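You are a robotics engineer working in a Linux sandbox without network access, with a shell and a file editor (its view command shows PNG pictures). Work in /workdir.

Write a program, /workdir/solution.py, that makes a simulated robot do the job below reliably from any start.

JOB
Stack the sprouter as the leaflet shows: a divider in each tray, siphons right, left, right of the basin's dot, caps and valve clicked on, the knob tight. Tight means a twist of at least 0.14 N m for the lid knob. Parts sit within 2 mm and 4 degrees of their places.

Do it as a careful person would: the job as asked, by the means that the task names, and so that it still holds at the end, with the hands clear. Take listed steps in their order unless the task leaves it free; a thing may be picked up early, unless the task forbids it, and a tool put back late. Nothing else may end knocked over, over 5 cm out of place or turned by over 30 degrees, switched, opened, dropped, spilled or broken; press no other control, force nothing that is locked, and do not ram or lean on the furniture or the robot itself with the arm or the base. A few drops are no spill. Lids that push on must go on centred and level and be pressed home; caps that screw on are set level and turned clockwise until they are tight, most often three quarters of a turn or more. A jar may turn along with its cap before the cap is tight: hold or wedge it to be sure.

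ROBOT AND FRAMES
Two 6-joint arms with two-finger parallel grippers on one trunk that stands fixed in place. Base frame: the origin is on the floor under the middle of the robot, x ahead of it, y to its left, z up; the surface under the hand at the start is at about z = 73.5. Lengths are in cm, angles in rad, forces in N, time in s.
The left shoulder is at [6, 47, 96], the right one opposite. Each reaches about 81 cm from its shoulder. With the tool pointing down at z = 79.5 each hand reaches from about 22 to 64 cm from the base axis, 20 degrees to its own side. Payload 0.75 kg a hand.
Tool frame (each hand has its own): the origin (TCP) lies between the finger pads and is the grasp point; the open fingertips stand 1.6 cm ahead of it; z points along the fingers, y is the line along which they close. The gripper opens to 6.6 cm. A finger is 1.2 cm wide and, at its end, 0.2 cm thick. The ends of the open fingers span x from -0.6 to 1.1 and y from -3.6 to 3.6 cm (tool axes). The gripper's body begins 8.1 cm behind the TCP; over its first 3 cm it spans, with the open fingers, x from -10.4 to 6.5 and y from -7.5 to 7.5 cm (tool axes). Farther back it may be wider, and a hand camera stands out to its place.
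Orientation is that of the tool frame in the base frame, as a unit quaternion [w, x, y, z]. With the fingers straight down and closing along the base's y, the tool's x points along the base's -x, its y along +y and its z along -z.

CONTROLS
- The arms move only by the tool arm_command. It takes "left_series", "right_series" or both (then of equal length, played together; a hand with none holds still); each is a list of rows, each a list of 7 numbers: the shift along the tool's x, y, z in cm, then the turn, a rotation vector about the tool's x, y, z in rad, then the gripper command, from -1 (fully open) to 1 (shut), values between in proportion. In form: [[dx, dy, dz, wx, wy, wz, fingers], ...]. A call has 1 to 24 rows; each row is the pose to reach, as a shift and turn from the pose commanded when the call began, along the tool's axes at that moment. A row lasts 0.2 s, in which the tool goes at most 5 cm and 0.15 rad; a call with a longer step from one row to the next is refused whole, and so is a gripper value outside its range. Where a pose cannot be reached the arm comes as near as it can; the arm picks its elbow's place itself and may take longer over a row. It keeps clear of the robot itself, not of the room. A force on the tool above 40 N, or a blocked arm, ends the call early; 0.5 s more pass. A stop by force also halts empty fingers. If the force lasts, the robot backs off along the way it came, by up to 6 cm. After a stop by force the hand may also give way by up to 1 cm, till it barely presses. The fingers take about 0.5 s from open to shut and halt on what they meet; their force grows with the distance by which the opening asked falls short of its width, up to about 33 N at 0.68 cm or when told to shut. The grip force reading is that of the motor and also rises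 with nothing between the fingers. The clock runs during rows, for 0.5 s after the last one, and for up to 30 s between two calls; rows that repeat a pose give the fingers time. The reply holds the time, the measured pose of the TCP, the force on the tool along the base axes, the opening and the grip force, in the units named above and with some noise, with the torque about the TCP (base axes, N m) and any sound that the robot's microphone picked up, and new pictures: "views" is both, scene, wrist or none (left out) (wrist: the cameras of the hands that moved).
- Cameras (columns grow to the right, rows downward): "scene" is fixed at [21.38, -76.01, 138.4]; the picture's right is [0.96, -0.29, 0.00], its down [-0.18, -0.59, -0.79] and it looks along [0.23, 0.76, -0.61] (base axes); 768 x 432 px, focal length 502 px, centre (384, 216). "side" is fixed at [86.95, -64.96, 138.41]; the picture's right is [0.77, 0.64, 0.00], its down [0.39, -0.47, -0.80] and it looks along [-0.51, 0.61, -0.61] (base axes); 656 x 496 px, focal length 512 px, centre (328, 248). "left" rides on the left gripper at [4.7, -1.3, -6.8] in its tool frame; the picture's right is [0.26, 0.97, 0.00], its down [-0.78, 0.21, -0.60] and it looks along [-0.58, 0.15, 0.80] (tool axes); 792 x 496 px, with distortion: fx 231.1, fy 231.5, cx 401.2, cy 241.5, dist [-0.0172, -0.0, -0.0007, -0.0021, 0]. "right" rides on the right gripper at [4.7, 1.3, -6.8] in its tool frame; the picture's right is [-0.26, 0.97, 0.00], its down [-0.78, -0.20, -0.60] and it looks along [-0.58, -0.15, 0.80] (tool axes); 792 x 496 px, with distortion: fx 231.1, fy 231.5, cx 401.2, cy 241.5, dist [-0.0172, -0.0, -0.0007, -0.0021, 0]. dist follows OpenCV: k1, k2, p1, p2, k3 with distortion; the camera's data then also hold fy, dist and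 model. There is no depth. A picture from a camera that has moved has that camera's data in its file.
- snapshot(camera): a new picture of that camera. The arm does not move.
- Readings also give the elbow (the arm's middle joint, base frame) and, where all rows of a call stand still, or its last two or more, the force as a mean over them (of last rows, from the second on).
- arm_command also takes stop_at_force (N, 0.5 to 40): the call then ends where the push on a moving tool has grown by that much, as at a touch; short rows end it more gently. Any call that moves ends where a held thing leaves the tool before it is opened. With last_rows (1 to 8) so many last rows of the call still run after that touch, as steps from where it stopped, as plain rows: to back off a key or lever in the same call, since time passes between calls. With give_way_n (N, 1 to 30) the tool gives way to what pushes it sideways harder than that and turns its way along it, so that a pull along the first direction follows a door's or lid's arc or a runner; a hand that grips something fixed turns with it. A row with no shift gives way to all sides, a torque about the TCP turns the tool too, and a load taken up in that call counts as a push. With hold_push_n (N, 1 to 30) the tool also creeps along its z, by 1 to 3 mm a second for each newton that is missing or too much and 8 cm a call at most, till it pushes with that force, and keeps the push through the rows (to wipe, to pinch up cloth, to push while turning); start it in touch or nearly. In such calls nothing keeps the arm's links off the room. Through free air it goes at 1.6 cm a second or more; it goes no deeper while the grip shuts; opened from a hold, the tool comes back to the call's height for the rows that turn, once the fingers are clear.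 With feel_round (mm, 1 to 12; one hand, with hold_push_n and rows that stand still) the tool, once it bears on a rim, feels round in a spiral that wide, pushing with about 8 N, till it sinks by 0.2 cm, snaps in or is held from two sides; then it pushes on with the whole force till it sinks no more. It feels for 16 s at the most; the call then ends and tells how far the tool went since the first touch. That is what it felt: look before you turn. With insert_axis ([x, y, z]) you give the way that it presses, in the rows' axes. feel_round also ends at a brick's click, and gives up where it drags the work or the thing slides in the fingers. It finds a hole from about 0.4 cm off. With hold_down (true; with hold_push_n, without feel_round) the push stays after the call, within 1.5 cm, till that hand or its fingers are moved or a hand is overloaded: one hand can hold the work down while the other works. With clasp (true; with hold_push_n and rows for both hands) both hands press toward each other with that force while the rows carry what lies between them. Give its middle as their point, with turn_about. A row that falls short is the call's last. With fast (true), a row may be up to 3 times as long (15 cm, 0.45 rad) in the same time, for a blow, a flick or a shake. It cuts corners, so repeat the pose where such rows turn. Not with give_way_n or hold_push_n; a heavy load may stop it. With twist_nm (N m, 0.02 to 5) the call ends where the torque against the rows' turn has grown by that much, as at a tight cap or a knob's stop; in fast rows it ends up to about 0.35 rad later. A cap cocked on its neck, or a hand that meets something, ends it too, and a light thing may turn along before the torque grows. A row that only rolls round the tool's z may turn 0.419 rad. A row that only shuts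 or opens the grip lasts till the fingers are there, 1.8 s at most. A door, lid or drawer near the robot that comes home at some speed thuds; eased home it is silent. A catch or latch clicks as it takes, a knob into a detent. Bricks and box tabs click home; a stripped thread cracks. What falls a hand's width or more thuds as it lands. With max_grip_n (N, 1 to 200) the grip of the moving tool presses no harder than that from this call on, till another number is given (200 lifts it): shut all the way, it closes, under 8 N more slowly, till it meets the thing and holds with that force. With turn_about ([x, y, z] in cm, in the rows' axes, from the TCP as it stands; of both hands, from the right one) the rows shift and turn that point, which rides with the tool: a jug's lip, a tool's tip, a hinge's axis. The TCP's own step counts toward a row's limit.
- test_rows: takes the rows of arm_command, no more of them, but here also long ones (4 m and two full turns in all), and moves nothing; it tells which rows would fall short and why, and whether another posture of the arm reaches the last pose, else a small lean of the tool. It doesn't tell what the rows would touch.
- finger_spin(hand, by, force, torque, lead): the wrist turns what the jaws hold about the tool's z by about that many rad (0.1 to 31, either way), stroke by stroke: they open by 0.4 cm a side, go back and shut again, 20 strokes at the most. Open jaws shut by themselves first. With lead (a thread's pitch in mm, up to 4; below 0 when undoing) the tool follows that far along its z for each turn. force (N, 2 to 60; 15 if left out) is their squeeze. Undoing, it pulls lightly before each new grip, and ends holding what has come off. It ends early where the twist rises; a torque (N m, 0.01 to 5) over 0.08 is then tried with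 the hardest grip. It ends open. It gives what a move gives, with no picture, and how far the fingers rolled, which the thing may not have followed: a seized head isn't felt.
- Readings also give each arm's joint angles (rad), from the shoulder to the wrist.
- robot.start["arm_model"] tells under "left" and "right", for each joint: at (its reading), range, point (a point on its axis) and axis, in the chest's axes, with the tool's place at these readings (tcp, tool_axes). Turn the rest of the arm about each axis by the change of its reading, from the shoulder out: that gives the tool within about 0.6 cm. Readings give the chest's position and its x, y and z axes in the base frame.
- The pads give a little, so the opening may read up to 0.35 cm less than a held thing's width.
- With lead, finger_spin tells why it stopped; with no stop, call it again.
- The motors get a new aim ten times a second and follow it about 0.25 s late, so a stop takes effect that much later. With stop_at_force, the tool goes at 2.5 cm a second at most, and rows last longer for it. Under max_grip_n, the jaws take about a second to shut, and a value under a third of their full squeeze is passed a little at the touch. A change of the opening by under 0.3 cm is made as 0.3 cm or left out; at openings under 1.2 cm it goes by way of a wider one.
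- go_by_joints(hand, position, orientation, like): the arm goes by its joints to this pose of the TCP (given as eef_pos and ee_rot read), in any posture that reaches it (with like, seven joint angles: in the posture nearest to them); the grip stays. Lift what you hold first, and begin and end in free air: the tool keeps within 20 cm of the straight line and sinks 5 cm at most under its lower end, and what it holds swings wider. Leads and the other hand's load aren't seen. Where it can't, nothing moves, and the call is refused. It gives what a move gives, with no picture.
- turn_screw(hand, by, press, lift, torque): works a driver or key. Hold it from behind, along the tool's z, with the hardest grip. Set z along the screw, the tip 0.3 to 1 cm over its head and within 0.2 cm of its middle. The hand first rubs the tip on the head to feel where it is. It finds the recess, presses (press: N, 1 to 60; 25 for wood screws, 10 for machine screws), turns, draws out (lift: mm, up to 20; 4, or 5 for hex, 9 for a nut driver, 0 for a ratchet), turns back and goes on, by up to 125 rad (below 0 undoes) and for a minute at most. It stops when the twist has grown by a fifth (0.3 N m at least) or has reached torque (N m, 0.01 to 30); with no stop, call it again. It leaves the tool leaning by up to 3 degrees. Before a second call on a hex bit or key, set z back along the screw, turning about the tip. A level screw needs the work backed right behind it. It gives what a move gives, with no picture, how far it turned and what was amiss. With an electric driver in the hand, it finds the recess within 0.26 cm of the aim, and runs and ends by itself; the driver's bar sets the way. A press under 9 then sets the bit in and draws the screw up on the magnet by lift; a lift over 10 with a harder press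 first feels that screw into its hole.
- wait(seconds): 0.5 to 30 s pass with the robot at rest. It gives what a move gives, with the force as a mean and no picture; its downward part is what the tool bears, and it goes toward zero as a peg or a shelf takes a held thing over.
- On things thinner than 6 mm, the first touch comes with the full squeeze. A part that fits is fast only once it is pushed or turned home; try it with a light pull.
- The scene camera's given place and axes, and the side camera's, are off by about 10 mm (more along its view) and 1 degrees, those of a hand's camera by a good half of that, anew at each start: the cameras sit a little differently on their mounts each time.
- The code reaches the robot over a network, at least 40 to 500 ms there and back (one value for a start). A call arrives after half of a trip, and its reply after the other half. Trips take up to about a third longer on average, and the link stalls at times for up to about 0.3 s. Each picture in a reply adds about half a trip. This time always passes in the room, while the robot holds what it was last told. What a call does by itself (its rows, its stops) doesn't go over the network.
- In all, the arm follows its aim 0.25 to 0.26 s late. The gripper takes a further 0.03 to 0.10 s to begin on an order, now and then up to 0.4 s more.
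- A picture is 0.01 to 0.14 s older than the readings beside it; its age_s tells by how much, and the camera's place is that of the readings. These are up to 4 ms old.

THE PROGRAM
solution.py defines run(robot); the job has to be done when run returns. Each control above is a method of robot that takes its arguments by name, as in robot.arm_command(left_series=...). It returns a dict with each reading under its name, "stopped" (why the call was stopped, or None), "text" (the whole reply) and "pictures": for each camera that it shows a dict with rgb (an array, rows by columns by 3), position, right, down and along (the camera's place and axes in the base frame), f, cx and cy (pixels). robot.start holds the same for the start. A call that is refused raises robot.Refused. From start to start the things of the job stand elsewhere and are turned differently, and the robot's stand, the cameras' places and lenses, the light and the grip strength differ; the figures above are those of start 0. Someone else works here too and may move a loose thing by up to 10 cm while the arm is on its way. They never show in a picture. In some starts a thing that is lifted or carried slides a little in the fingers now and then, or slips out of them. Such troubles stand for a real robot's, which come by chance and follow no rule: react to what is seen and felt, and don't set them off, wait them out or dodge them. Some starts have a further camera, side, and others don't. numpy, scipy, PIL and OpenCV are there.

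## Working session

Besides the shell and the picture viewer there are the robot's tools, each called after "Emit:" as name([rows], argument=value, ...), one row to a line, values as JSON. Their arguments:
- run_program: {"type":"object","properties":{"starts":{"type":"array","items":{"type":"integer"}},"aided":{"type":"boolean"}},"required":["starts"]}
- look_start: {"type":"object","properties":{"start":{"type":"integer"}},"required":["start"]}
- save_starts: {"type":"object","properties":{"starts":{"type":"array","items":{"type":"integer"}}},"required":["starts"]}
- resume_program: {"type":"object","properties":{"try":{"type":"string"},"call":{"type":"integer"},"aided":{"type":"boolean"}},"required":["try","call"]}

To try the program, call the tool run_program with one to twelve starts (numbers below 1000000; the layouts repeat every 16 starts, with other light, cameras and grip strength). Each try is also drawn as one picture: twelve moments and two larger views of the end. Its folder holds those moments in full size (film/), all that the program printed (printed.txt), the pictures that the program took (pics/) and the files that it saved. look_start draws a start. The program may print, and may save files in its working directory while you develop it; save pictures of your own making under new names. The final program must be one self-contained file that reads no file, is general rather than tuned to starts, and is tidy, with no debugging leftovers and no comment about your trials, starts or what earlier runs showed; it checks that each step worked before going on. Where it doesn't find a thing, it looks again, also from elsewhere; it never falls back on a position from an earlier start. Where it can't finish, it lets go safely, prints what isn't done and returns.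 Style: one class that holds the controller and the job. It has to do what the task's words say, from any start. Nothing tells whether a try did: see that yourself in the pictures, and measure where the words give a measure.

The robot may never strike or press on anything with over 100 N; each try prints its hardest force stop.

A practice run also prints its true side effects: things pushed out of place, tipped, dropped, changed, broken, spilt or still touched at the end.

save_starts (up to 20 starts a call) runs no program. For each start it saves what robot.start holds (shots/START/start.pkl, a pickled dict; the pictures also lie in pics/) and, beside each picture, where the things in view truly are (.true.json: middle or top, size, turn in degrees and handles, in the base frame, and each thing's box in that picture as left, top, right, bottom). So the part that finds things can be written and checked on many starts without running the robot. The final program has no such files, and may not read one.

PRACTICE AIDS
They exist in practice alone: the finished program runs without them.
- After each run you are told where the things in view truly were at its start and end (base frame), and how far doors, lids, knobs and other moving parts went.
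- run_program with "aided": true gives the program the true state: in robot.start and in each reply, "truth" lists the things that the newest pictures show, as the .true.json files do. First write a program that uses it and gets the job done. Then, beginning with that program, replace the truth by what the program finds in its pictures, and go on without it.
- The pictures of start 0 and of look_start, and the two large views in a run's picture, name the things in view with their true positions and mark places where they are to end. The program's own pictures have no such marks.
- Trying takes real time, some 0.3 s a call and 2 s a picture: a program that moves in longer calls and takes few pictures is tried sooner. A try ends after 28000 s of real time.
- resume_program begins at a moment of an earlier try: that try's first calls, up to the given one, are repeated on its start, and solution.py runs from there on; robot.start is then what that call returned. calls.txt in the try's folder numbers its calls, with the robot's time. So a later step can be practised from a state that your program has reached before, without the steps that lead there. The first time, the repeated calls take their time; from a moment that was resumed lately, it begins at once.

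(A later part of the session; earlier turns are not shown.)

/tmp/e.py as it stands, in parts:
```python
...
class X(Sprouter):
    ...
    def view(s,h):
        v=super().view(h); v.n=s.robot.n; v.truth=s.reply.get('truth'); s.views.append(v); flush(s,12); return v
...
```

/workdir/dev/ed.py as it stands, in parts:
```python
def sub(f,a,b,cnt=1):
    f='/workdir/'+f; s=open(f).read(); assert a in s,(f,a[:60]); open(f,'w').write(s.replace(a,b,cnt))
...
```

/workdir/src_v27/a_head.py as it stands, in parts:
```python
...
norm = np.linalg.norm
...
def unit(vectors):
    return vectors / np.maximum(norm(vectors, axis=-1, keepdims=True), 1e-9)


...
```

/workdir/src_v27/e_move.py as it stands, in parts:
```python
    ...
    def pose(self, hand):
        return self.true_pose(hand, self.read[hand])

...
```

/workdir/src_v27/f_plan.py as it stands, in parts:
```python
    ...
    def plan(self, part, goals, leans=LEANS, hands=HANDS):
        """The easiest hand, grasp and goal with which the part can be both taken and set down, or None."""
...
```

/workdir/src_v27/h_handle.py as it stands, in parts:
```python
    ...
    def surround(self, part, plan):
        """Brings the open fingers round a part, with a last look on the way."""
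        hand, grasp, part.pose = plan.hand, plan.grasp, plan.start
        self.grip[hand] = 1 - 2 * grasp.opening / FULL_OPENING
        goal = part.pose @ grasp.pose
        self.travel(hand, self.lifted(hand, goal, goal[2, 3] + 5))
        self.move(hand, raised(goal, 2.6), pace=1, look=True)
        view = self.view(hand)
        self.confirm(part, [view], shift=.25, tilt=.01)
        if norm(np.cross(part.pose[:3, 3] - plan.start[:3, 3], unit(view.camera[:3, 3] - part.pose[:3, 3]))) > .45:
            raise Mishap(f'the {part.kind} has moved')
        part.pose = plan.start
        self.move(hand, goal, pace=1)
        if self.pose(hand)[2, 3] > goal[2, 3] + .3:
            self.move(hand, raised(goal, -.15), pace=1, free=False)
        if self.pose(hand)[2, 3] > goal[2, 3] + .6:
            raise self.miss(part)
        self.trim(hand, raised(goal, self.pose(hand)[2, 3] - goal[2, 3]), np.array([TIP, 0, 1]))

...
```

Emit:
run_program(starts=[50,51,52,53,55,56,57,58,60,61,62,63], aided=true)

```text
start 50: the program ran to its end; ended at 1189 s after 518 calls; force stops 0; side effects: none; picture: runs/028_start50/film.png
truly, at the start (base frame, cm): sprouter basin middle [51.8, -0.3, 75.5], turned -100.0 degrees; seed tray middle [42.7, 23.2, 76.3], turned -87.0 degrees; tray divider middle [56.0, -36.4, 75.6], turned -91.0 degrees; seed tray middle [38.4, 45.6, 76.1], turned 48.0 degrees; tray divider middle [56.0, -39.9, 75.6], turned -91.0 degrees; seed tray middle [57.6, 24.1, 76.3], turned -87.0 degrees; tray divider middle [55.9, -43.4, 75.6], turned -91.0 degrees; water tank middle [56.8, 38.6, 76.8], turned -87.0 degrees; sprouter lid middle [56.1, -16.1, 75.8], turned 179.0 degrees; siphon cap middle [45.2, -22.8, 75.5], turned -91.0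 degrees; siphon cap middle [45.2, -27.8, 75.5], turned -91.0 degrees; siphon cap middle [45.1, -32.8, 75.5], turned -91.0 degrees; drip valve middle [31.1, -29.3, 74.5], turned -159.0 degrees; lid knob middle [35.3, -39.8, 75.9], turned 40.0 degrees; sprouter parts board middle [49.6, -32.8, 74.4], turned -91.0 degrees; napkin middle [68.1, -59.4, 75.7], its own corners [[78.9, -59.6, 74.1], [69.1, -55.8, 73.5], [57.1, -56.8, 73.6], [66.0, -65.2, 73.6]], 16% lying open
truly, at the end (base frame, cm): sprouter basin middle [36.5, -3.0, 75.5], turned -90.0 degrees; seed tray middle [36.5, -3.0, 78.8], turned -90.0 degrees; tray divider middle [36.6, -3.0, 78.7], turned 90.0 degrees; seed tray middle [36.6, -3.0, 85.0], turned -91.0 degrees; tray divider middle [36.6, -2.9, 81.8], turned -91.0 degrees; seed tray middle [36.6, -3.0, 81.9], turned 89.0 degrees; tray divider middle [36.6, -2.9, 84.9], turned 89.0 degrees; water tank middle [36.6, -3.0, 88.6], turned 88.0 degrees; sprouter lid middle [36.6, -3.0, 92.0], turned 178.0 degrees; siphon cap middle [36.5, -5.8, 78.6], turned -85.0 degrees; siphon cap middle [36.6, -0.2, 81.7], turned 117.0 degrees; drip valve middle [36.6, -2.9, 88.3], turned 154.0 degrees; lid knob middle [36.6, -3.0, 94.1], turned -82.0 degrees; sprouter parts board middle [49.6, -32.8, 74.4], turned -91.0 degrees; sprouter parts board middle [49.7, 30.9, 74.0], turned -87.0 degrees
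Mishap: the basin is not where it was

start 51: the program ran to its end; ended at 1252 s after 542 calls; force stops 0; side effects: none; picture: runs/028_start51/film.png
truly, at the start (base frame, cm): sprouter basin middle [48.7, -5.6, 75.5], turned -106.0 degrees; seed tray middle [41.6, 18.9, 76.3], turned -81.0 degrees; tray divider middle [53.4, -36.9, 75.6], turned -85.0 degrees; seed tray middle [38.9, 34.7, 76.3], turned 93.0 degrees; tray divider middle [53.7, -40.4, 75.6], turned -85.0 degrees; seed tray middle [56.4, 21.2, 76.3], turned -81.0 degrees; tray divider middle [54.0, -43.9, 75.6], turned -85.0 degrees; water tank middle [54.7, 43.5, 76.6], turned -113.0 degrees; sprouter lid middle [57.9, -28.3, 76.1], turned -83.0 degrees; siphon cap middle [41.2, -24.4, 75.5], turned -85.0 degrees; siphon cap middle [41.7, -29.4, 75.5], turned -85.0 degrees; siphon cap middle [39.5, -33.9, 75.3], turned -139.0 degrees; drip valve middle [31.2, -29.8, 75.5], turned -154.0 degrees; lid knob middle [35.9, -42.6, 75.9], turned -66.0 degrees; sprouter parts board middle [46.6, -34.0, 74.4], turned -85.0 degrees; sprouter parts board middle [47.9, 27.3, 74.0], turned -81.0 degrees
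truly, at the end (base frame, cm): sprouter basin middle [33.6, -2.1, 75.5], turned -92.0 degrees; seed tray middle [33.6, -2.1, 78.8], turned -92.0 degrees; tray divider middle [33.6, -2.1, 78.7], turned 88.0 degrees; seed tray middle [33.7, -2.0, 85.0], turned -93.0 degrees; tray divider middle [33.6, -2.0, 81.8], turned -93.0 degrees; seed tray middle [33.6, -2.1, 81.9], turned 87.0 degrees; tray divider middle [33.7, -2.0, 84.9], turned 87.0 degrees; water tank middle [33.7, -2.0, 88.6], turned 87.0 degrees; sprouter lid middle [33.7, -2.0, 92.0], turned 177.0 degrees; siphon cap middle [33.5, -4.9, 78.6], turned 28.0 degrees; siphon cap middle [33.8, 0.7, 81.7], turned 61.0 degrees; siphon cap middle [33.5, -4.8, 84.8], turned -150.0 degrees; drip valve middle [33.7, -2.0, 88.3], turned 161.0 degrees; lid knob middle [33.7, -2.0, 94.1], turned 110.0 degrees; sprouter parts board middle [46.6, -34.0, 74.4], turned -85.0 degrees; sprouter parts board middle [47.9, 27.3, 74.0], turned -81.0 degrees
Mishap: the tank is not where it was

start 52: the program ran to its end; ended at 1195 s after 508 calls; force stops 0; side effects: none; picture: runs/028_start52/film.png
truly, at the start (base frame, cm): sprouter basin middle [46.1, 2.2, 75.5], turned -79.0 degrees; seed tray middle [40.3, 25.3, 76.3], turned -86.0 degrees; tray divider middle [52.0, -30.5, 75.6], turned -94.0 degrees; seed tray middle [34.9, 47.2, 76.1], turned 5.0 degrees; tray divider middle [51.8, -33.9, 75.6], turned -94.0 degrees; seed tray middle [55.2, 26.3, 76.3], turned -86.0 degrees; tray divider middle [51.5, -37.4, 75.6], turned -94.0 degrees; water tank middle [55.3, 44.5, 76.8], turned 30.0 degrees; sprouter lid middle [50.4, -21.3, 76.1], turned -178.0 degrees; siphon cap middle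 [42.1, -16.2, 75.5], turned -94.0 degrees; siphon cap middle [41.7, -21.2, 75.5], turned -94.0 degrees; siphon cap middle [41.3, -26.1, 75.5], turned -94.0 degrees; drip valve middle [37.7, -13.2, 75.5], turned -173.0 degrees; lid knob middle [37.0, -25.6, 75.9], turned 166.0 degrees; sprouter parts board middle [45.8, -26.5, 74.4], turned -94.0 degrees; sprouter parts board middle [47.3, 33.1, 74.0], turned -86.0 degrees
truly, at the end (base frame, cm): sprouter basin middle [33.6, -1.5, 75.5], turned -88.0 degrees; seed tray middle [33.6, -1.4, 78.8], turned -88.0 degrees; tray divider middle [33.6, -1.4, 78.7], turned -88.0 degrees; seed tray middle [33.6, -1.4, 85.0], turned -89.0 degrees; tray divider middle [33.6, -1.4, 81.8], turned -89.0 degrees; seed tray middle [33.6, -1.4, 81.9], turned 91.0 degrees; tray divider middle [33.6, -1.4, 84.9], turned 91.0 degrees; water tank middle [33.6, -1.4, 88.6], turned -89.0 degrees; sprouter lid middle [33.5, -1.3, 92.0], turned -179.0 degrees; siphon cap middle [33.7, -4.2, 78.6], turned -83.0 degrees; siphon cap middle [33.5, 1.4, 81.7], turned 116.0 degrees; siphon cap middle [33.6, -4.2, 84.8], turned -123.0 degrees; drip valve middle [33.6, -1.3, 88.3], turned -11.0 degrees; lid knob middle [33.5, -1.3, 94.1], turned -101.0 degrees; sprouter parts board middle [47.3, 33.1, 74.0], turned -86.0 degrees; sprouter parts board middle [45.8, -26.5, 74.4], turned -94.0 degrees

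start 53: the program ran to its end; ended at 1244 s after 571 calls; force stops 0; side effects: none; picture: runs/028_start53/film.png
truly, at the start (base frame, cm): sprouter basin middle [47.7, -7.5, 75.5], turned -89.0 degrees; seed tray middle [36.9, 19.9, 76.3], turned -94.0 degrees; tray divider middle [52.6, -40.0, 75.6], turned -87.0 degrees; seed tray middle [36.5, 42.9, 76.1], turned -17.0 degrees; tray divider middle [52.8, -43.5, 75.6], turned -87.0 degrees; seed tray middle [51.9, 18.8, 76.3], turned -94.0 degrees; tray divider middle [53.0, -47.0, 75.6], turned -87.0 degrees; water tank middle [56.8, 38.6, 76.8], turned -77.0 degrees; sprouter lid middle [51.9, -23.4, 76.1], turned -148.0 degrees; siphon cap middle [37.0, -26.2, 75.3], turned -145.0 degrees; siphon cap middle [40.1, -30.9, 75.3], turned 11.0 degrees; siphon cap middle [41.5, -37.0, 75.5], turned -87.0 degrees; drip valve middle [35.1, -29.8, 75.9], turned -87.0 degrees; lid knob middle [34.0, -43.8, 75.9], turned 47.0 degrees; sprouter parts board middle [46.0, -36.8, 74.4], turned -87.0 degrees; sprouter parts board middle [45.0, 26.6, 74.0], turned -94.0 degrees
truly, at the end (base frame, cm): sprouter basin middle [33.7, -2.4, 75.5], turned -93.0 degrees; seed tray middle [33.8, -2.4, 78.8], turned -93.0 degrees; seed tray middle [33.8, -2.3, 85.0], turned -93.0 degrees; tray divider middle [33.8, -2.3, 81.8], turned -93.0 degrees; seed tray middle [33.8, -2.3, 81.9], turned 87.0 degrees; tray divider middle [33.8, -2.3, 84.9], turned 87.0 degrees; water tank middle [33.8, -2.3, 88.6], turned -94.0 degrees; sprouter lid middle [33.8, -2.3, 92.0], turned -94.0 degrees; siphon cap middle [33.9, 0.4, 81.7], turned 79.0 degrees; siphon cap middle [33.6, -5.2, 78.6], turned 88.0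 degrees; drip valve middle [33.8, -2.3, 88.3], turned -63.0 degrees; lid knob middle [33.8, -2.3, 94.1], turned 82.0 degrees; sprouter parts board middle [46.0, -36.9, 74.4], turned -87.0 degrees; sprouter parts board middle [45.0, 26.6, 74.0], turned -94.0 degrees
Mishap: the cap is not where it was

start 55: the program ran to its end; ended at 1188 s after 556 calls; force stops 0; side effects: none; picture: runs/028_start55/film.png
truly, at the start (base frame, cm): sprouter basin middle [47.4, -1.1, 75.5], turned -90.0 degrees; seed tray middle [37.7, 24.5, 76.3], turned -94.0 degrees; tray divider middle [52.5, -35.5, 75.6], turned -90.0 degrees; seed tray middle [35.7, 47.3, 76.1], turned 156.0 degrees; tray divider middle [52.5, -39.0, 75.6], turned -90.0 degrees; seed tray middle [52.6, 23.5, 76.3], turned -94.0 degrees; tray divider middle [52.5, -42.5, 75.6], turned -90.0 degrees; water tank middle [56.2, 45.1, 76.7], turned 142.0 degrees; sprouter lid middle [55.5, -17.1, 76.0], turned 135.0 degrees; siphon cap middle [41.5, -22.0, 75.5], turned -90.0 degrees; siphon cap middle [41.5, -27.0, 75.5], turned -90.0 degrees; siphon cap middle [42.0, -35.2, 75.3], turned 13.0 degrees; drip valve middle [32.7, -22.1, 75.5], turned -138.0 degrees; lid knob middle [32.9, -34.2, 75.9], turned -81.0 degrees; sprouter parts board middle [45.7, 31.2, 74.0], turned -94.0 degrees; sprouter parts board middle [46.0, -32.0, 74.4], turned -90.0 degrees
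truly, at the end (base frame, cm): sprouter basin middle [32.6, -2.0, 75.5], turned -92.0 degrees; seed tray middle [32.6, -2.0, 78.8], turned -92.0 degrees; tray divider middle [32.7, -2.0, 78.7], turned -92.0 degrees; seed tray middle [32.7, -1.9, 85.0], turned -93.0 degrees; tray divider middle [32.7, -1.9, 81.8], turned 88.0 degrees; seed tray middle [32.7, -1.9, 81.9], turned 87.0 degrees; tray divider middle [32.7, -1.9, 84.9], turned -93.0 degrees; water tank middle [32.7, -1.9, 88.6], turned 177.0 degrees; sprouter lid middle [32.7, -1.9, 92.0], turned 177.0 degrees; siphon cap middle [32.5, -4.8, 78.6], turned -33.0 degrees; siphon cap middle [32.8, 0.9, 81.7], turned -123.0 degrees; siphon cap middle [32.6, -4.7, 84.8], turned 69.0 degrees; drip valve middle [32.7, -1.9, 88.3], turned 15.0 degrees; lid knob middle [32.7, -1.9, 94.1], turned -110.0 degrees; sprouter parts board middle [45.7, 31.2, 74.0], turned -94.0 degrees; sprouter parts board middle [46.0, -32.0, 74.4], turned -90.0 degrees

start 56: the program ran to its end; ended at 1207 s after 531 calls; force stops 0; side effects: none; picture: runs/028_start56/film.png
truly, at the start (base frame, cm): sprouter basin middle [52.5, 8.9, 75.5], turned -92.0 degrees; seed tray middle [45.1, 31.4, 76.3], turned -77.0 degrees; tray divider middle [55.4, -22.3, 75.6], turned -86.0 degrees; seed tray middle [41.8, 45.7, 76.3], turned -77.0 degrees; tray divider middle [55.6, -25.8, 75.6], turned -86.0 degrees; seed tray middle [59.7, 34.9, 76.3], turned -77.0 degrees; tray divider middle [55.9, -29.3, 75.6], turned -86.0 degrees; water tank middle [58.4, 54.6, 76.8], turned 153.0 degrees; sprouter lid middle [59.4, -7.0, 76.1], turned 110.0 degrees; siphon cap middle [43.8, -6.8, 75.3], turned 5.0 degrees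; siphon cap middle [43.8, -14.6, 75.5], turned -86.0 degrees; siphon cap middle [44.2, -19.6, 75.5], turned -86.0 degrees; drip valve middle [33.4, -15.8, 75.5], turned -151.0 degrees; lid knob middle [38.6, -19.4, 75.9], turned -112.0 degrees; sprouter parts board middle [48.6, -19.3, 74.4], turned -86.0 degrees; sprouter parts board middle [50.7, 40.3, 74.0], turned -77.0 degrees
truly, at the end (base frame, cm): sprouter basin middle [37.0, 3.0, 75.5], turned -90.0 degrees; seed tray middle [37.0, 3.0, 78.8], turned -90.0 degrees; tray divider middle [37.0, 3.0, 78.7], turned -90.0 degrees; seed tray middle [37.0, 3.0, 85.0], turned -91.0 degrees; tray divider middle [37.1, 3.0, 81.8], turned -91.0 degrees; seed tray middle [37.0, 3.0, 81.9], turned 89.0 degrees; tray divider middle [37.1, 3.1, 84.9], turned -91.0 degrees; water tank middle [37.0, 3.0, 88.6], turned 89.0 degrees; sprouter lid middle [37.0, 3.1, 92.0], turned 178.0 degrees; siphon cap middle [37.0, 0.2, 84.8], turned 80.0 degrees; siphon cap middle [37.0, 0.2, 78.6], turned 33.0 degrees; siphon cap middle [37.1, 5.8, 81.7], turned 153.0 degrees; drip valve middle [37.0, 3.0, 88.3], turned 159.0 degrees; lid knob middle [37.0, 3.1, 94.1], turned 65.0 degrees; sprouter parts board middle [50.7, 40.3, 74.0], turned -77.0 degrees; sprouter parts board middle [48.7, -19.2, 74.4], turned -86.0 degrees

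start 57: the program ran to its end; ended at 1276 s after 573 calls; force stops 0; side effects: none; picture: runs/028_start57/film.png
truly, at the start (base frame, cm): sprouter basin middle [48.7, 5.0, 75.5], turned -72.0 degrees; seed tray middle [36.6, 25.8, 76.3], turned -95.0 degrees; tray divider middle [53.5, -31.4, 75.6], turned -76.0 degrees; seed tray middle [34.7, 43.7, 76.3], turned 179.0 degrees; tray divider middle [54.3, -34.8, 75.6], turned -76.0 degrees; seed tray middle [51.5, 24.6, 76.3], turned -95.0 degrees; tray divider middle [55.1, -38.2, 75.6], turned -76.0 degrees; water tank middle [56.3, 47.2, 76.6], turned 22.0 degrees; sprouter lid middle [48.8, -13.0, 75.9], turned 41.0 degrees; siphon cap middle [37.7, -20.5, 75.3], turned 6.0 degrees; siphon cap middle [33.7, -23.5, 75.3], turned 35.0 degrees; siphon cap middle [40.8, -32.1, 75.3], turned 53.0 degrees; drip valve middle [26.5, -21.4, 74.5], turned -162.0 degrees; lid knob middle [32.4, -30.1, 75.9], turned 77.0 degrees; sprouter parts board middle [46.3, -29.5, 74.4], turned -76.0 degrees
truly, at the end (base frame, cm): sprouter basin middle [32.8, -1.3, 75.5], turned -88.0 degrees; seed tray middle [32.9, -1.2, 78.8], turned -88.0 degrees; tray divider middle [32.8, -1.2, 78.7], turned 92.0 degrees; seed tray middle [32.9, -1.2, 85.0], turned -88.0 degrees; tray divider middle [32.9, -1.2, 81.8], turned -88.0 degrees; seed tray middle [32.9, -1.2, 81.9], turned 92.0 degrees; tray divider middle [33.0, -1.1, 84.9], turned 92.0 degrees; water tank middle [32.9, -1.2, 88.6], turned -88.0 degrees; sprouter lid middle [32.9, -1.2, 92.0], turned -89.0 degrees; siphon cap middle [33.0, -4.0, 78.6], turned 36.0 degrees; siphon cap middle [32.8, 1.6, 81.7], turned -85.0 degrees; siphon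 cap middle [33.0, -4.0, 84.8], turned -24.0 degrees; drip valve middle [32.9, -1.2, 88.3], turned -161.0 degrees; lid knob middle [32.9, -1.2, 94.1], turned -163.0 degrees; sprouter parts board middle [44.7, 32.5, 74.0], turned -95.0 degrees; sprouter parts board middle [46.4, -29.6, 74.4], turned -76.0 degrees

start 58: the program ran to its end; ended at 1245 s after 554 calls; force stops 0; side effects: none; picture: runs/028_start58/film.png
truly, at the start (base frame, cm): sprouter basin middle [48.5, -0.9, 75.5], turned -117.0 degrees; seed tray middle [39.3, 18.7, 76.3], turned -81.0 degrees; tray divider middle [50.0, -36.7, 75.6], turned -92.0 degrees; seed tray middle [39.1, 38.5, 76.3], turned -84.0 degrees; tray divider middle [49.9, -40.2, 75.6], turned -92.0 degrees; seed tray middle [54.1, 21.0, 76.3], turned -81.0 degrees; tray divider middle [49.8, -43.7, 75.6], turned -92.0 degrees; water tank middle [54.7, 37.3, 76.8], turned 124.0 degrees; sprouter lid middle [48.2, -26.6, 76.1], turned -174.0 degrees; siphon cap middle [38.4, -20.5, 75.3], turned 42.0 degrees; siphon cap middle [38.3, -28.3, 75.3], turned -96.0 degrees; siphon cap middle [39.1, -32.9, 75.5], turned -92.0 degrees; drip valve middle [34.4, -20.9, 75.5], turned -44.0 degrees; lid knob middle [29.6, -34.2, 75.9], turned 85.0 degrees; sprouter parts board middle [43.6, -33.0, 74.4], turned -92.0 degrees; sprouter parts board middle [45.5, 27.1, 74.0], turned -81.0 degrees
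truly, at the end (base frame, cm): sprouter basin middle [33.6, -2.2, 75.5], turned -92.0 degrees; seed tray middle [33.7, -2.2, 78.8], turned -93.0 degrees; tray divider middle [33.7, -2.2, 78.7], turned 87.0 degrees; seed tray middle [33.7, -2.2, 85.0], turned -94.0 degrees; tray divider middle [33.7, -2.2, 81.8], turned 87.0 degrees; seed tray middle [33.7, -2.2, 81.9], turned 87.0 degrees; tray divider middle [33.7, -2.2, 84.9], turned 86.0 degrees; water tank middle [33.7, -2.2, 88.6], turned 86.0 degrees; sprouter lid middle [33.6, -2.2, 92.0], turned 176.0 degrees; siphon cap middle [33.8, 0.6, 81.7], turned 91.0 degrees; drip valve middle [33.7, -2.2, 88.3], turned 7.0 degrees; lid knob middle [33.6, -2.2, 94.1], turned 130.0 degrees; sprouter parts board middle [43.6, -33.0, 74.4], turned -92.0 degrees; sprouter parts board middle [45.5, 27.1, 74.0], turned -81.0 degrees
Mishap: the arm was stopped
Mishap: the lid is not where it was
Mishap: the knob is not where it was

start 60: the program ran to its end; ended at 1275 s after 515 calls; force stops 0; side effects: none; picture: runs/028_start60/film.png
truly, at the start (base frame, cm): sprouter basin middle [48.5, 2.2, 75.5], turned -86.0 degrees; seed tray middle [40.1, 25.9, 76.3], turned -88.0 degrees; tray divider middle [52.3, -33.0, 75.6], turned -87.0 degrees; seed tray middle [39.3, 44.1, 76.3], turned 126.0 degrees; tray divider middle [52.5, -36.5, 75.6], turned -87.0 degrees; seed tray middle [55.1, 26.4, 76.3], turned -88.0 degrees; tray divider middle [52.7, -40.0, 75.6], turned -87.0 degrees; water tank middle [62.9, 42.0, 76.7], turned 162.0 degrees; sprouter lid middle [55.2, -22.4, 76.1], turned 82.0 degrees; siphon cap middle [40.5, -20.2, 75.5], turned -87.0 degrees; siphon cap middle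 [40.8, -25.2, 75.5], turned -87.0 degrees; siphon cap middle [41.1, -30.2, 75.5], turned -87.0 degrees; drip valve middle [27.4, -25.3, 74.5], turned -180.0 degrees; lid knob middle [38.1, -37.8, 75.9], turned 59.0 degrees; sprouter parts board middle [45.6, -29.9, 74.4], turned -87.0 degrees; sprouter parts board middle [47.3, 33.4, 74.0], turned -88.0 degrees
truly, at the end (base frame, cm): sprouter basin middle [32.9, -1.8, 75.5], turned -88.0 degrees; seed tray middle [33.0, -1.7, 78.8], turned -88.0 degrees; tray divider middle [33.0, -1.7, 78.7], turned 92.0 degrees; seed tray middle [33.0, -1.7, 85.0], turned -89.0 degrees; tray divider middle [33.1, -1.7, 81.8], turned -89.0 degrees; seed tray middle [33.0, -1.7, 81.9], turned 91.0 degrees; tray divider middle [33.1, -1.7, 84.9], turned 91.0 degrees; water tank middle [33.1, -1.7, 88.6], turned 91.0 degrees; sprouter lid middle [33.1, -1.7, 92.0], turned 0.0 degrees; siphon cap middle [33.1, -4.5, 78.6], turned -144.0 degrees; siphon cap middle [32.9, 1.1, 81.7], turned 37.0 degrees; siphon cap middle [33.1, -4.5, 84.8], turned -116.0 degrees; drip valve middle [33.1, -1.7, 88.3], turned -63.0 degrees; lid knob middle [33.1, -1.7, 94.1], turned 179.0 degrees; sprouter parts board middle [47.3, 33.4, 74.0], turned -88.0 degrees; sprouter parts board middle [45.6, -29.9, 74.4], turned -87.0 degrees
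Mishap: the tray is not where it was
Mishap: the divider has moved

start 61: the program ran to its end; ended at 1328 s after 533 calls; force stops 0; side effects: none; picture: runs/028_start61/film.png
truly, at the start (base frame, cm): sprouter basin middle [49.2, 14.8, 75.5], turned -93.0 degrees; seed tray middle [38.1, 38.8, 76.3], turned -99.0 degrees; tray divider middle [52.1, -21.2, 75.6], turned -92.0 degrees; seed tray middle [40.4, 61.3, 76.1], turned -158.0 degrees; tray divider middle [52.0, -24.7, 75.6], turned -92.0 degrees; seed tray middle [52.9, 36.4, 76.3], turned -99.0 degrees; tray divider middle [51.9, -28.2, 75.6], turned -92.0 degrees; water tank middle [60.2, 56.1, 76.8], turned -14.0 degrees; sprouter lid middle [52.4, -1.8, 75.9], turned -13.0 degrees; siphon cap middle [41.5, -7.3, 75.5], turned -92.0 degrees; siphon cap middle [41.0, -13.9, 75.3], turned 179.0 degrees; siphon cap middle [41.2, -17.3, 75.5], turned -92.0 degrees; drip valve middle [37.0, -10.2, 75.5], turned 91.0 degrees; lid knob middle [35.6, -25.1, 75.9], turned -89.0 degrees; sprouter parts board middle [45.7, -17.5, 74.4], turned -92.0 degrees
truly, at the end (base frame, cm): sprouter basin middle [33.5, 4.7, 75.5], turned -89.0 degrees; seed tray middle [33.6, 4.7, 78.8], turned -89.0 degrees; tray divider middle [33.6, 4.7, 78.7], turned -89.0 degrees; seed tray middle [33.6, 4.7, 85.0], turned -89.0 degrees; tray divider middle [33.6, 4.7, 81.8], turned -89.0 degrees; seed tray middle [33.6, 4.7, 81.9], turned 91.0 degrees; tray divider middle [33.6, 4.7, 84.9], turned -89.0 degrees; water tank middle [33.5, 4.7, 88.6], turned -90.0 degrees; sprouter lid middle [33.5, 4.7, 92.0], turned -90.0 degrees; siphon cap middle [33.6, 1.9, 84.8], turned -24.0 degrees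; siphon cap middle [33.5, 7.5, 81.7], turned 148.0 degrees; drip valve middle [33.5, 4.7, 88.3], turned 144.0 degrees; lid knob middle [33.5, 4.7, 94.1], turned 154.0 degrees; sprouter parts board middle [46.6, 44.8, 74.0], turned -99.0 degrees; sprouter parts board middle [45.7, -17.4, 74.4], turned -92.0 degrees; napkin middle [63.1, -44.4, 75.7], its own corners [[73.9, -44.6, 74.1], [64.1, -40.8, 73.5], [52.1, -41.8, 73.6], [61.0, -50.2, 73.6]], 16% lying open
Mishap: the valve is not where it was

start 62: the program ran to its end; ended at 1464 s after 642 calls; force stops 0; side effects: none; picture: runs/028_start62/film.png
truly, at the start (base frame, cm): sprouter basin middle [47.8, 4.5, 75.5], turned -82.0 degrees; seed tray middle [38.8, 28.8, 76.3], turned -86.0 degrees; tray divider middle [51.7, -30.7, 75.6], turned -100.0 degrees; seed tray middle [33.5, 50.9, 76.1], turned -174.0 degrees; tray divider middle [51.1, -34.1, 75.6], turned -100.0 degrees; seed tray middle [53.7, 29.8, 76.3], turned -86.0 degrees; tray divider middle [50.6, -37.6, 75.6], turned -100.0 degrees; water tank middle [46.9, 51.7, 76.6], turned -178.0 degrees; sprouter lid middle [53.9, -17.5, 76.1], turned 81.0 degrees; siphon cap middle [43.1, -15.5, 75.5], turned -100.0 degrees; siphon cap middle [42.4, -23.4, 75.3], turned -62.0 degrees; siphon cap middle [41.0, -27.8, 75.3], turned -8.0 degrees; drip valve middle [38.0, -23.1, 75.5], turned 97.0 degrees; lid knob middle [35.4, -32.6, 75.9], turned 151.0 degrees; sprouter parts board middle [45.9, -26.1, 74.4], turned -100.0 degrees; sprouter parts board middle [45.8, 36.6, 74.0], turned -86.0 degrees
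truly, at the end (base frame, cm): sprouter basin middle [32.4, -1.9, 75.5], turned -89.0 degrees; seed tray middle [32.5, -1.9, 78.8], turned -89.0 degrees; tray divider middle [32.4, -1.9, 78.7], turned 91.0 degrees; seed tray middle [32.5, -1.8, 85.0], turned -89.0 degrees; tray divider middle [32.5, -1.8, 81.8], turned 91.0 degrees; seed tray middle [32.5, -1.8, 81.9], turned 91.0 degrees; tray divider middle [32.5, -1.8, 84.9], turned 91.0 degrees; water tank middle [32.6, -1.8, 88.6], turned 0.0 degrees; sprouter lid middle [32.6, -1.7, 92.0], turned 90.0 degrees; siphon cap middle [32.5, -4.7, 78.6], turned -99.0 degrees; siphon cap middle [32.5, 1.0, 81.7], turned 142.0 degrees; siphon cap middle [32.6, -4.6, 84.8], turned -62.0 degrees; drip valve middle [32.6, -1.8, 88.3], turned 110.0 degrees; lid knob middle [32.6, -1.7, 94.1], turned -148.0 degrees; sprouter parts board middle [45.8, 36.6, 74.0], turned -86.0 degrees; sprouter parts board middle [45.9, -26.1, 74.4], turned -100.0 degrees

start 63: the program ran to its end; ended at 1299 s after 592 calls; force stops 0; side effects: none; picture: runs/028_start63/film.png
truly, at the start (base frame, cm): sprouter basin middle [48.5, 3.3, 75.5], turned -98.0 degrees; seed tray middle [37.6, 28.7, 76.3], turned -97.0 degrees; tray divider middle [51.8, -28.8, 75.6], turned -100.0 degrees; seed tray middle [42.8, 47.7, 76.3], turned -88.0 degrees; tray divider middle [51.2, -32.3, 75.6], turned -100.0 degrees; seed tray middle [52.5, 27.0, 76.3], turned -97.0 degrees; tray divider middle [50.6, -35.7, 75.6], turned -100.0 degrees; water tank middle [63.6, 42.3, 76.6], turned 145.0 degrees; sprouter lid middle [57.1, -19.9, 76.1], turned -81.0 degrees; siphon cap middle [43.9, -11.6, 75.3], turned 142.0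 degrees; siphon cap middle [40.4, -20.0, 75.3], turned -22.0 degrees; siphon cap middle [41.6, -23.4, 75.5], turned -100.0 degrees; drip valve middle [30.3, -13.8, 74.9], turned 166.0 degrees; lid knob middle [30.0, -22.9, 74.9], turned 0.0 degrees; sprouter parts board middle [46.0, -24.2, 74.4], turned -100.0 degrees; sprouter parts board middle [45.9, 35.1, 74.0], turned -97.0 degrees
truly, at the end (base frame, cm): sprouter basin middle [35.2, 2.1, 75.5], turned -89.0 degrees; seed tray middle [35.3, 2.1, 78.8], turned -89.0 degrees; tray divider middle [35.3, 2.2, 78.7], turned 91.0 degrees; seed tray middle [35.3, 2.1, 85.0], turned -90.0 degrees; tray divider middle [35.4, 2.2, 81.8], turned 91.0 degrees; seed tray middle [35.3, 2.2, 81.9], turned 91.0 degrees; tray divider middle [35.4, 2.2, 84.9], turned 90.0 degrees; water tank middle [35.4, 2.1, 88.6], turned 90.0 degrees; sprouter lid middle [35.4, 2.1, 92.0], turned -90.0 degrees; siphon cap middle [35.3, 5.0, 81.7], turned -71.0 degrees; siphon cap middle [35.4, -0.7, 84.8], turned 132.0 degrees; siphon cap middle [35.3, -0.7, 78.6], turned 21.0 degrees; drip valve middle [35.4, 2.1, 88.3], turned -71.0 degrees; lid knob middle [35.4, 2.1, 94.1], turned -151.0 degrees; sprouter parts board middle [45.9, 35.1, 74.0], turned -97.0 degrees; sprouter parts board middle [46.0, -24.2, 74.4], turned -100.0 degrees
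```

```bash
cd /workdir && grep -n -B8 -A22 "arm was stopped" runs/028_start58/dbg.txt | cut -c1-230; for s in 50 51 53 60 61; do echo == $s; grep -B2 -A3 "MISHAP" runs/028_start$s/dbg.txt | cut -c1-200; done
```

```text
204-386   > heard: snap
205-386   push 28 -0.1 -0.5 -4.2 -0.5 -0.1 0.1 F [0.8, 1.6, 20.7]
206-391   fit lid/2 0.67 seen 1.9: -0.1 -0.1 -0.8 -0.3 -0.1 0
207-391 GRAB lid right [ 47.7 -26.7  76.2] lean 0 to [33.2 -2.2 92.1]
208-393   fit lid/1 0.78 seen 0.7: 0.2 -0.4 0.2 0 0 0.2
209-396   miss 0.1 -0.3 1.3 -0.1 0.3 -0.1
210-398   hold w 2.08 0.79 seen 0.6: -0.1 -0.1 -0.4 0.2 0.1 -0.2
211-399   > stopped in row 6 (right hand): the held thing left the tool
212:399 MISHAP Mishap('the arm was stopped')
213-399 MISHAP Mishap('the lid is not where it was')
214-404 SEARCH lid True [ 48.4 -26.6  76.2] [ 0.01 -0.    1.  ] [([48.9, -26.5, 76.1], 0)]
215-406   fit lid/2 0.77 seen 1.8: -0.3 0 0.3 -0.2 -0.3 0.1
216-406 GRAB lid right [ 48.4 -26.6  76.2] lean 0 to [33.2 -2.2 92.1]
217-408   fit lid/1 0.76 seen 0.7: -0.2 0 0 0 0 0
218-410   miss -0.1 0.2 1.3 -0.2 0 0
219-412   hold w 2.08 0.82 seen 0.6: -0.5 0 -0.3 0 0.1 -0.4
220-414   fit tank/2 0.72 seen 0.8: 0.5 0 0.4 0 -0.1 -0.2
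221-414   hold w 2.08 0.79 seen 0.6: 0.1 0 -0.3 0 -0.3 0
222-416   hold w 2.08 0.80 seen 0.6: -0.1 0 0.1 -0.1 0.1 -0.1
223-416   est-true [-0.6 -0.6 -0.3] base [33.7, -2.2, 88.6] 88.0 0
224-416   hover 0.4 1.4 19.2 1.3 -0.9 0.3
225-418   in True -0.1 0.4 -0.3 -0.6 0 0.3 F [-5.3, -8.4, 6.5]
226-423   fit lid/2 0.78 seen 1.9: 0.2 0.2 -0.5 0 0 0.2
227-423   SEAT lid 0.2 0.2 -0.5 0 0 0.2 [0.  0.  3.4] 90.0 0
228-426   fit knob/2 0.07 seen 2.0: 2.6 -0.9 1.4 1.1
229-426 MISHAP Mishap('the knob is not where it was')
230-430   fit knob/3 0.06 seen 3.0: -0.5 -0.9 -3.5 1.1
231-430   orient knob 0.25 turned 4
232-430 SEARCH knob True [ 34.  -30.7  75.8] [-0.01 -0.    1.  ] [([34.5, -30.7, 75.9], 0)]
233-432   fit knob/2 0.44 seen 2.0: -1.1 -0.2 0.8 0.6
234-432   orient knob 0.25 turned 0
== 50
42 GRAB basin right [51.4 -0.7 75.5] lean 12 to [36.8 -2.8 75.5]
44   fit basin/1 0.01 seen 0.7: 1.8 3.3 0.8 0 0 -0.9
44 MISHAP Mishap('the basin is not where it was')
53   fit basin/3 0.01 seen 3.0: 0.1 0 0 0 0 -0.1
53 SEARCH basin True [43.1  4.8 75.5] [ 0.   -0.01  1.  ] [([43.5, 5.0, 75.5], 0)]
58   fit basin/2 0.49 seen 1.8: 0.1 -0.4 0 -0.4 -0.1 0.1
== 51
339 GRAB tank left [55.6 43.5 76.6] lean 7 to [34.6 -2.  88.6]
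341   fit tank/1 0.04 seen 0.7: 5.2 0.9 0.7 -0.2 -0.4 0
341 MISHAP Mishap('the tank is not where it was')
347   fit tank/3 0.08 seen 2.9: -3.1 -1.2 1.7 2.8 -1.1 -13.1
347 SEARCH tank True [60.2 49.3 76.3] [-0.01  0.08  1.  ] [([59.2, 49.3, 76.3], 4)]
350   fit tank/2 0.73 seen 1.8: 0 0.4 -0.1 0.3 -0.2 -0.2
== 53
67   hold w 1.52 0.34 seen 0.9: -0.6 0 2 0 2.3 0
76   fit cap/2 0.29 seen 1.5: 1.3 -3.4 0.1 3.4
76 MISHAP Mishap('the cap is not where it was')
80   fit cap/3 0.43 seen 3.0: 1.6 -2.8 0.4 3.5
80   orient cap 0.0 turned 0
80 SEARCH cap True [ 37.6 -26.2  75.3] [0.83 0.56 0.02] [([37.2, -26.4, 75.3], 87), ([39.8, -31.1, 75.5], 0), ([41.5, -37.0, 75.5], 0)]
== 60
229 GRAB tray left [40.2 44.  76.2] lean 0 to [33.8 -1.8 85. ]
231   fit tray/1 0.09 seen 0.8: -5.3 -3.7 -1.1 0 0 -0.5
231 MISHAP Mishap('the tray is not where it was')
237   fit tray/3 0.20 seen 3.0: -7.1 -7.2 0 -1.6 -1 2.5
237   orient tray 1.46 turned 0
237 SEARCH tray True [43.2 38.6 76.3] [-0.    0.01  1.  ] [([33.0, -1.8, 78.8], 0), ([42.2, 38.7, 76.3], 0), ([33.0, -1.7, 81.9], 0)]
--
283 GRAB divider right [ 53.3 -40.2  75.3] lean 12 to [33.8 -1.8 84.9]
285   fit divider/1 0.51 seen 0.8: 6.6 0 -5.9 0 0 0.3
285 MISHAP Mishap('the divider has moved')
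287   fit divider/2 0.59 seen 1.9: -6.6 0.4 7.1 0 0 -0.2
287 GRAB divider right [ 53.3 -40.2  75.4] lean 12 to [33.8 -1.8 84.9]
289   fit divider/1 0.48 seen 1.0: 5.7 -0.2 -6 0 0 0
== 61
351   SEAT tank 0.3 0.1 0 0 -0.1 0.1 [0.  0.  3.6] 0.0 0
354   fit valve/2 0.02 seen 2.0: 4.2 6.1 1.2 0
354 MISHAP Mishap('the valve is not where it was')
357   fit valve/3 0.04 seen 3.0: 7.7 21.7 -2.3 0
357   orient valve 0.31 turned 1
357 SEARCH valve True [ 44.  -11.7  75.8] [-0.01 -0.01  1.  ] [([43.8, -11.8, 75.9], 0)]
```

```bash
cd /workdir && grep -h "MISHAP" runs/02[3-8]*/dbg.txt | cut -d' ' -f3- | sort | uniq -c | sort -rn; grep -B3 -A2 "has moved" runs/02[3-8]*/dbg.txt | cut -c1-200
```

```text
     24 Mishap('the arm was stopped')
     16 Mishap('the valve was not found')
     13 Mishap('the tray was not found')
     13 Mishap('the tray is not where it was')
     12 Mishap('the divider cannot be taken as it seems to lie')
     12 Mishap('no clear way')
      8 ValueError('too many values to unpack (expected 1)')
      8 Mishap('the cap is not where it was')
      7 Mishap('the valve is not where it was')
      6 AttributeError("'Record' object has no attribute 'score'")
      5 Mishap('the basin is not where it was')
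      4 Mishap('the tank is not where it was')
      3 Mishap('the lid is not where it was')
      3 Mishap('the divider is not where it was')
      2 Mishap('the knob is not where it was')
      2 Mishap('the divider does not sit in its place')
      2 Mishap('the cap did not click')
      1 Mishap('the tray does not sit in its place')
      1 Mishap('the divider has moved')
      1 Mishap('the cap does not go in')
runs/028_start60/dbg.txt-283   fit divider/2 0.64 seen 2.0: -0.8 -0.2 -4.4 3.6 0.4 -0.1
runs/028_start60/dbg.txt-283 GRAB divider right [ 53.3 -40.2  75.3] lean 12 to [33.8 -1.8 84.9]
runs/028_start60/dbg.txt-285   fit divider/1 0.51 seen 0.8: 6.6 0 -5.9 0 0 0.3
runs/028_start60/dbg.txt:285 MISHAP Mishap('the divider has moved')
runs/028_start60/dbg.txt-287   fit divider/2 0.59 seen 1.9: -6.6 0.4 7.1 0 0 -0.2
runs/028_start60/dbg.txt-287 GRAB divider right [ 53.3 -40.2  75.4] lean 12 to [33.8 -1.8 84.9]
```

```bash
cd /workdir && export OMP_NUM_THREADS=1 OPENBLAS_NUM_THREADS=1 && cat dev/sv.py | head -30 && python3 dev/sv.py runs/028_start60 285,289 2>&1 | tail -3
```

```text
exec(open('/workdir/dev/off.py').read())
exec(open("/workdir/dev/harness.py").read())
def views_of(d,want=None):
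    S=blank(); log,S.mount,S.errors,S.gains=load(d+"/log.pkl"); out=[]
    f=open(d+"/views.pkl",'rb'); L=[]
    while f.peek(1):
        o=Un(f).load(); L+=o if isinstance(o,list) else [o]
    for v in L:
        if want and v.n not in want: continue
        v.rgb=cv2.imdecode(v.rgb,1); S.place_view(v); out.append(v)
    return S,out,log
if __name__=='__main__':
    S,V,log=views_of(sys.argv[1],[int(x) for x in sys.argv[2].split(',')] if len(sys.argv)>2 and sys.argv[2] else None); sel=[int(x) for x in sys.argv[2].split(',')] if len(sys.argv)>2 and sys.argv[2] else [v.n for v in V]; ims=[]; px=int(sys.argv[3]) if len(sys.argv)>3 else 135
    for v in V:
        if v.n in sel:
            it=getattr(v,'items',[])
            if it:
                u=pixels(v.lens,carried(inv(v.camera)@it[0][1],corners(it[0][0]))); u=np.clip(u,0,[792,496]); c=(u.min(0)+u.max(0))/2; r=min(max((u.max(0)-u.min(0)).max()*.6,40),246); c=np.clip(c,r,[792-r,496-r])
                im=overlay(v,it,np.r_[c-r,c+r],px/r,True,.8).copy()
            else: im=overlay(v,[],(200,0,600,400),px/200,False,.8).copy()
            cv2.putText(im,str(v.n),(3,14),0,.5,(0,0,255),2); ims.append(im)
    cv2.imwrite('/workdir/v/a.png',tile(ims,max(1,min(len(ims),700//px))))
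```

```bash
cd /workdir && export OMP_NUM_THREADS=1 OPENBLAS_NUM_THREADS=1 && python3 dev/sv.py runs/028_start60 282,283,285,289 300 2>&1 | tail -3; grep -h "fit divider/[12]" runs/02[78]*/dbg.txt | awk '{n=$3; x=$7;y=$8;z=$9; d=sqrt(x*x+y*y+z*z); if(d>4) c[n]++; t[n]++} END{for(k in t) print k,t[k],c[k]}'
```

```text
divider/1 75 12
divider/2 149 18
```

View /workdir/v/a.png

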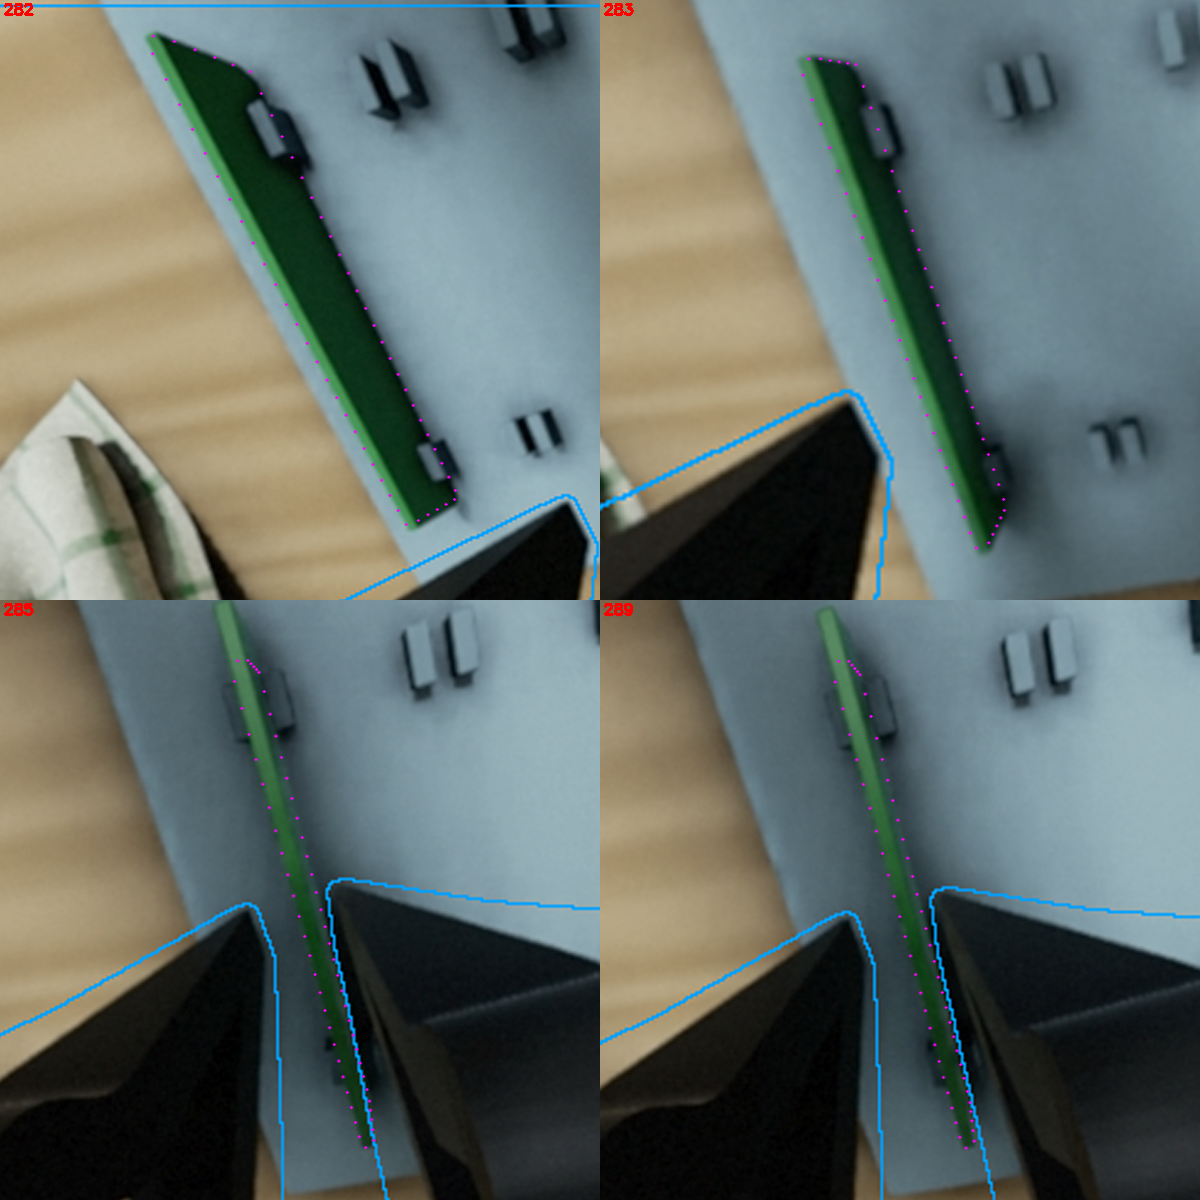

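```bash
cd /workdir && cat > /tmp/ed2.py <<'EOF'
exec(open('/workdir/dev/ed.py').read())
sub('src/h_handle.py','''        if norm(np.cross(part.pose[:3, 3] - plan.start[:3, 3], unit(view.camera[:3, 3] - part.pose[:3, 3]))) > .45:
''','''        # One picture tells little of a shift along its rays, or within a divider that it shows edge on.
        shift, ray = part.pose[:3, 3] - plan.start[:3, 3], unit(view.camera[:3, 3] - part.pose[:3, 3])
        if norm(shift @ part.pose[:3, 0] if part.kind == 'divider' else np.cross(shift, ray)) > .45:
''')
EOF
python3 /tmp/ed2.py; grep -B12 -A6 "cannot be taken" runs/02[3-8]*/dbg.txt | head -40 | cut -c1-200; grep -l "did not click\|does not go in" runs/02[3-8]*/dbg.txt
```

```text
runs/023_start27/dbg.txt-137   in False 3.5 -1 8.9 0.1 -0.7 -0.6 F [-0.6, 0.9, 9.9]
runs/023_start27/dbg.txt-140   fit tray/2 0.78 seen 2.0: 0.3 0 0.2 0 0 0
runs/023_start27/dbg.txt-140   hold w 1.48 0.51 seen 0.8: 0 0 0 0 0 0
runs/023_start27/dbg.txt-142   hold w 1.48 0.44 seen 0.8: 0.1 0 -0.2 0 -0.1 0
runs/023_start27/dbg.txt-142   fit tray/2 0.65 seen 1.5: 0 0 0.1 0 0 0
runs/023_start27/dbg.txt-142   est-true [ 0.   0.9 -0.4] base [34.0, 11.0, 78.8] -91.0 0
runs/023_start27/dbg.txt-142   hover 3.8 -5.1 25.1 -1.8 -1.4 -0.1
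runs/023_start27/dbg.txt-148   in True 0.6 -0.1 -2.3 0.3 0.4 -0.1 F [-3.1, 6.7, 13.5]
runs/023_start27/dbg.txt-149   push 10 -0.1 0.1 0 0 0 0 F [-2.4, 3.3, 9.4]
runs/023_start27/dbg.txt-150   push 16 0 0.1 0.1 0.1 -0.1 0 F [0.2, 0.8, 10.2]
runs/023_start27/dbg.txt-151   > heard: snap
runs/023_start27/dbg.txt-151   push 22 -0.3 0.4 -1.2 0.2 -0.1 0 F [-1.2, 2.1, 17.4]
runs/023_start27/dbg.txt:154 MISHAP Mishap('the divider cannot be taken as it seems to lie')
runs/023_start27/dbg.txt-158   fit divider/3 0.62 seen 3.0: -0.2 0.3 -0.1 2.8 -0.9 0
runs/023_start27/dbg.txt-158 SEARCH divider True [ 50.6 -17.7  75.7] [-0.01 -0.    1.  ] [([50.8, -17.5, 75.6], 0), ([50.5, -21.0, 75.6], 0), ([50.2, -24.5, 75.6], 0)]
runs/023_start27/dbg.txt:158 MISHAP Mishap('the divider cannot be taken as it seems to lie')
runs/023_start27/dbg.txt-162   fit divider/3 0.61 seen 3.0: 0.1 0.1 0 -0.3 0.3 0.1
runs/023_start27/dbg.txt-162 SEARCH divider True [ 50.6 -17.7  75.7] [-0.01 -0.    1.  ] [([50.8, -17.5, 75.6], 0), ([50.5, -21.0, 75.6], 0), ([50.2, -24.5, 75.6], 0)]
runs/023_start27/dbg.txt:162 MISHAP Mishap('the divider cannot be taken as it seems to lie')
runs/023_start27/dbg.txt-166   fit divider/3 0.62 seen 3.0: -0.1 -0.2 -0.6 -0.2 0.4 0
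runs/023_start27/dbg.txt-166 SEARCH divider True [ 50.6 -17.7  75.6] [-0.01 -0.    1.  ] [([50.8, -17.5, 75.6], 0), ([50.5, -21.0, 75.6], 0), ([50.2, -24.5, 75.6], 0)]
runs/023_start27/dbg.txt:166 MISHAP Mishap('the divider cannot be taken as it seems to lie')
runs/023_start27/dbg.txt-170   fit divider/3 0.62 seen 3.0: 0.4 0 0.3 -0.1 0.5 0.1
runs/023_start27/dbg.txt-170 SEARCH divider True [ 50.7 -17.7  75.7] [-0. -0.  1.] [([50.8, -17.5, 75.6], 0), ([50.5, -21.0, 75.6], 0), ([50.2, -24.5, 75.6], 0)]
runs/023_start27/dbg.txt:170 MISHAP Mishap('the divider cannot be taken as it seems to lie')
runs/023_start27/dbg.txt-174   fit divider/3 0.61 seen 3.0: -0.1 -0.1 -0.3 -0.2 0.1 -0.1
runs/023_start27/dbg.txt-174 SEARCH divider True [ 50.6 -17.7  75.6] [-0. -0.  1.] [([50.8, -17.5, 75.6], 0), ([50.5, -21.0, 75.6], 0), ([50.2, -24.5, 75.6], 0)]
runs/023_start27/dbg.txt:174 MISHAP Mishap('the divider cannot be taken as it seems to lie')
runs/023_start27/dbg.txt-178   fit divider/3 0.61 seen 3.0: 0.1 0.1 0.1 0 0 -0.1
runs/023_start27/dbg.txt-178 SEARCH divider True [ 50.6 -17.7  75.7] [-0.01 -0.01  1.  ] [([50.8, -17.5, 75.6], 0), ([50.5, -21.0, 75.6], 0), ([50.2, -24.5, 75.6], 0)]
runs/023_start27/dbg.txt:178 MISHAP Mishap('the divider cannot be taken as it seems to lie')
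runs/023_start27/dbg.txt-182   fit divider/3 0.53 seen 3.0: -0.4 0 0.5 -0.4 0.6 0.1
runs/023_start27/dbg.txt-182 SEARCH divider True [ 50.6 -17.7  75.7] [-0.01 -0.    1.  ] [([50.8, -17.5, 75.6], 0), ([50.5, -21.0, 75.6], 0), ([50.2, -24.5, 75.6], 0)]
runs/023_start27/dbg.txt:182 MISHAP Mishap('the divider cannot be taken as it seems to lie')
runs/023_start27/dbg.txt-186   fit divider/3 0.61 seen 3.0: 0.5 -0.2 -0.7 -0.2 0.6 0
runs/023_start27/dbg.txt-186 SEARCH divider True [ 50.7 -17.7  75.6] [-0.01  0.    1.  ] [([50.8, -17.5, 75.6], 0), ([50.5, -21.0, 75.6], 0), ([50.2, -24.5, 75.6], 0)]
runs/023_start27/dbg.txt:186 MISHAP Mishap('the divider cannot be taken as it seems to lie')
runs/023_start27/dbg.txt-190   fit divider/3 0.58 seen 3.0: 0.1 0.1 0.2 0.1 0.5 0
runs/023_start27/dbg.txt-190 SEARCH divider True [ 50.7 -17.7  75.7] [-0.01  0.    1.  ] [([50.8, -17.5, 75.6], 0), ([50.5, -21.0, 75.6], 0), ([50.2, -24.5, 75.6], 0)]
runs/023_start27/dbg.txt:190 MISHAP Mishap('the divider cannot be taken as it seems to lie')
runs/024_start27/dbg.txt
runs/024_start43/dbg.txt
```

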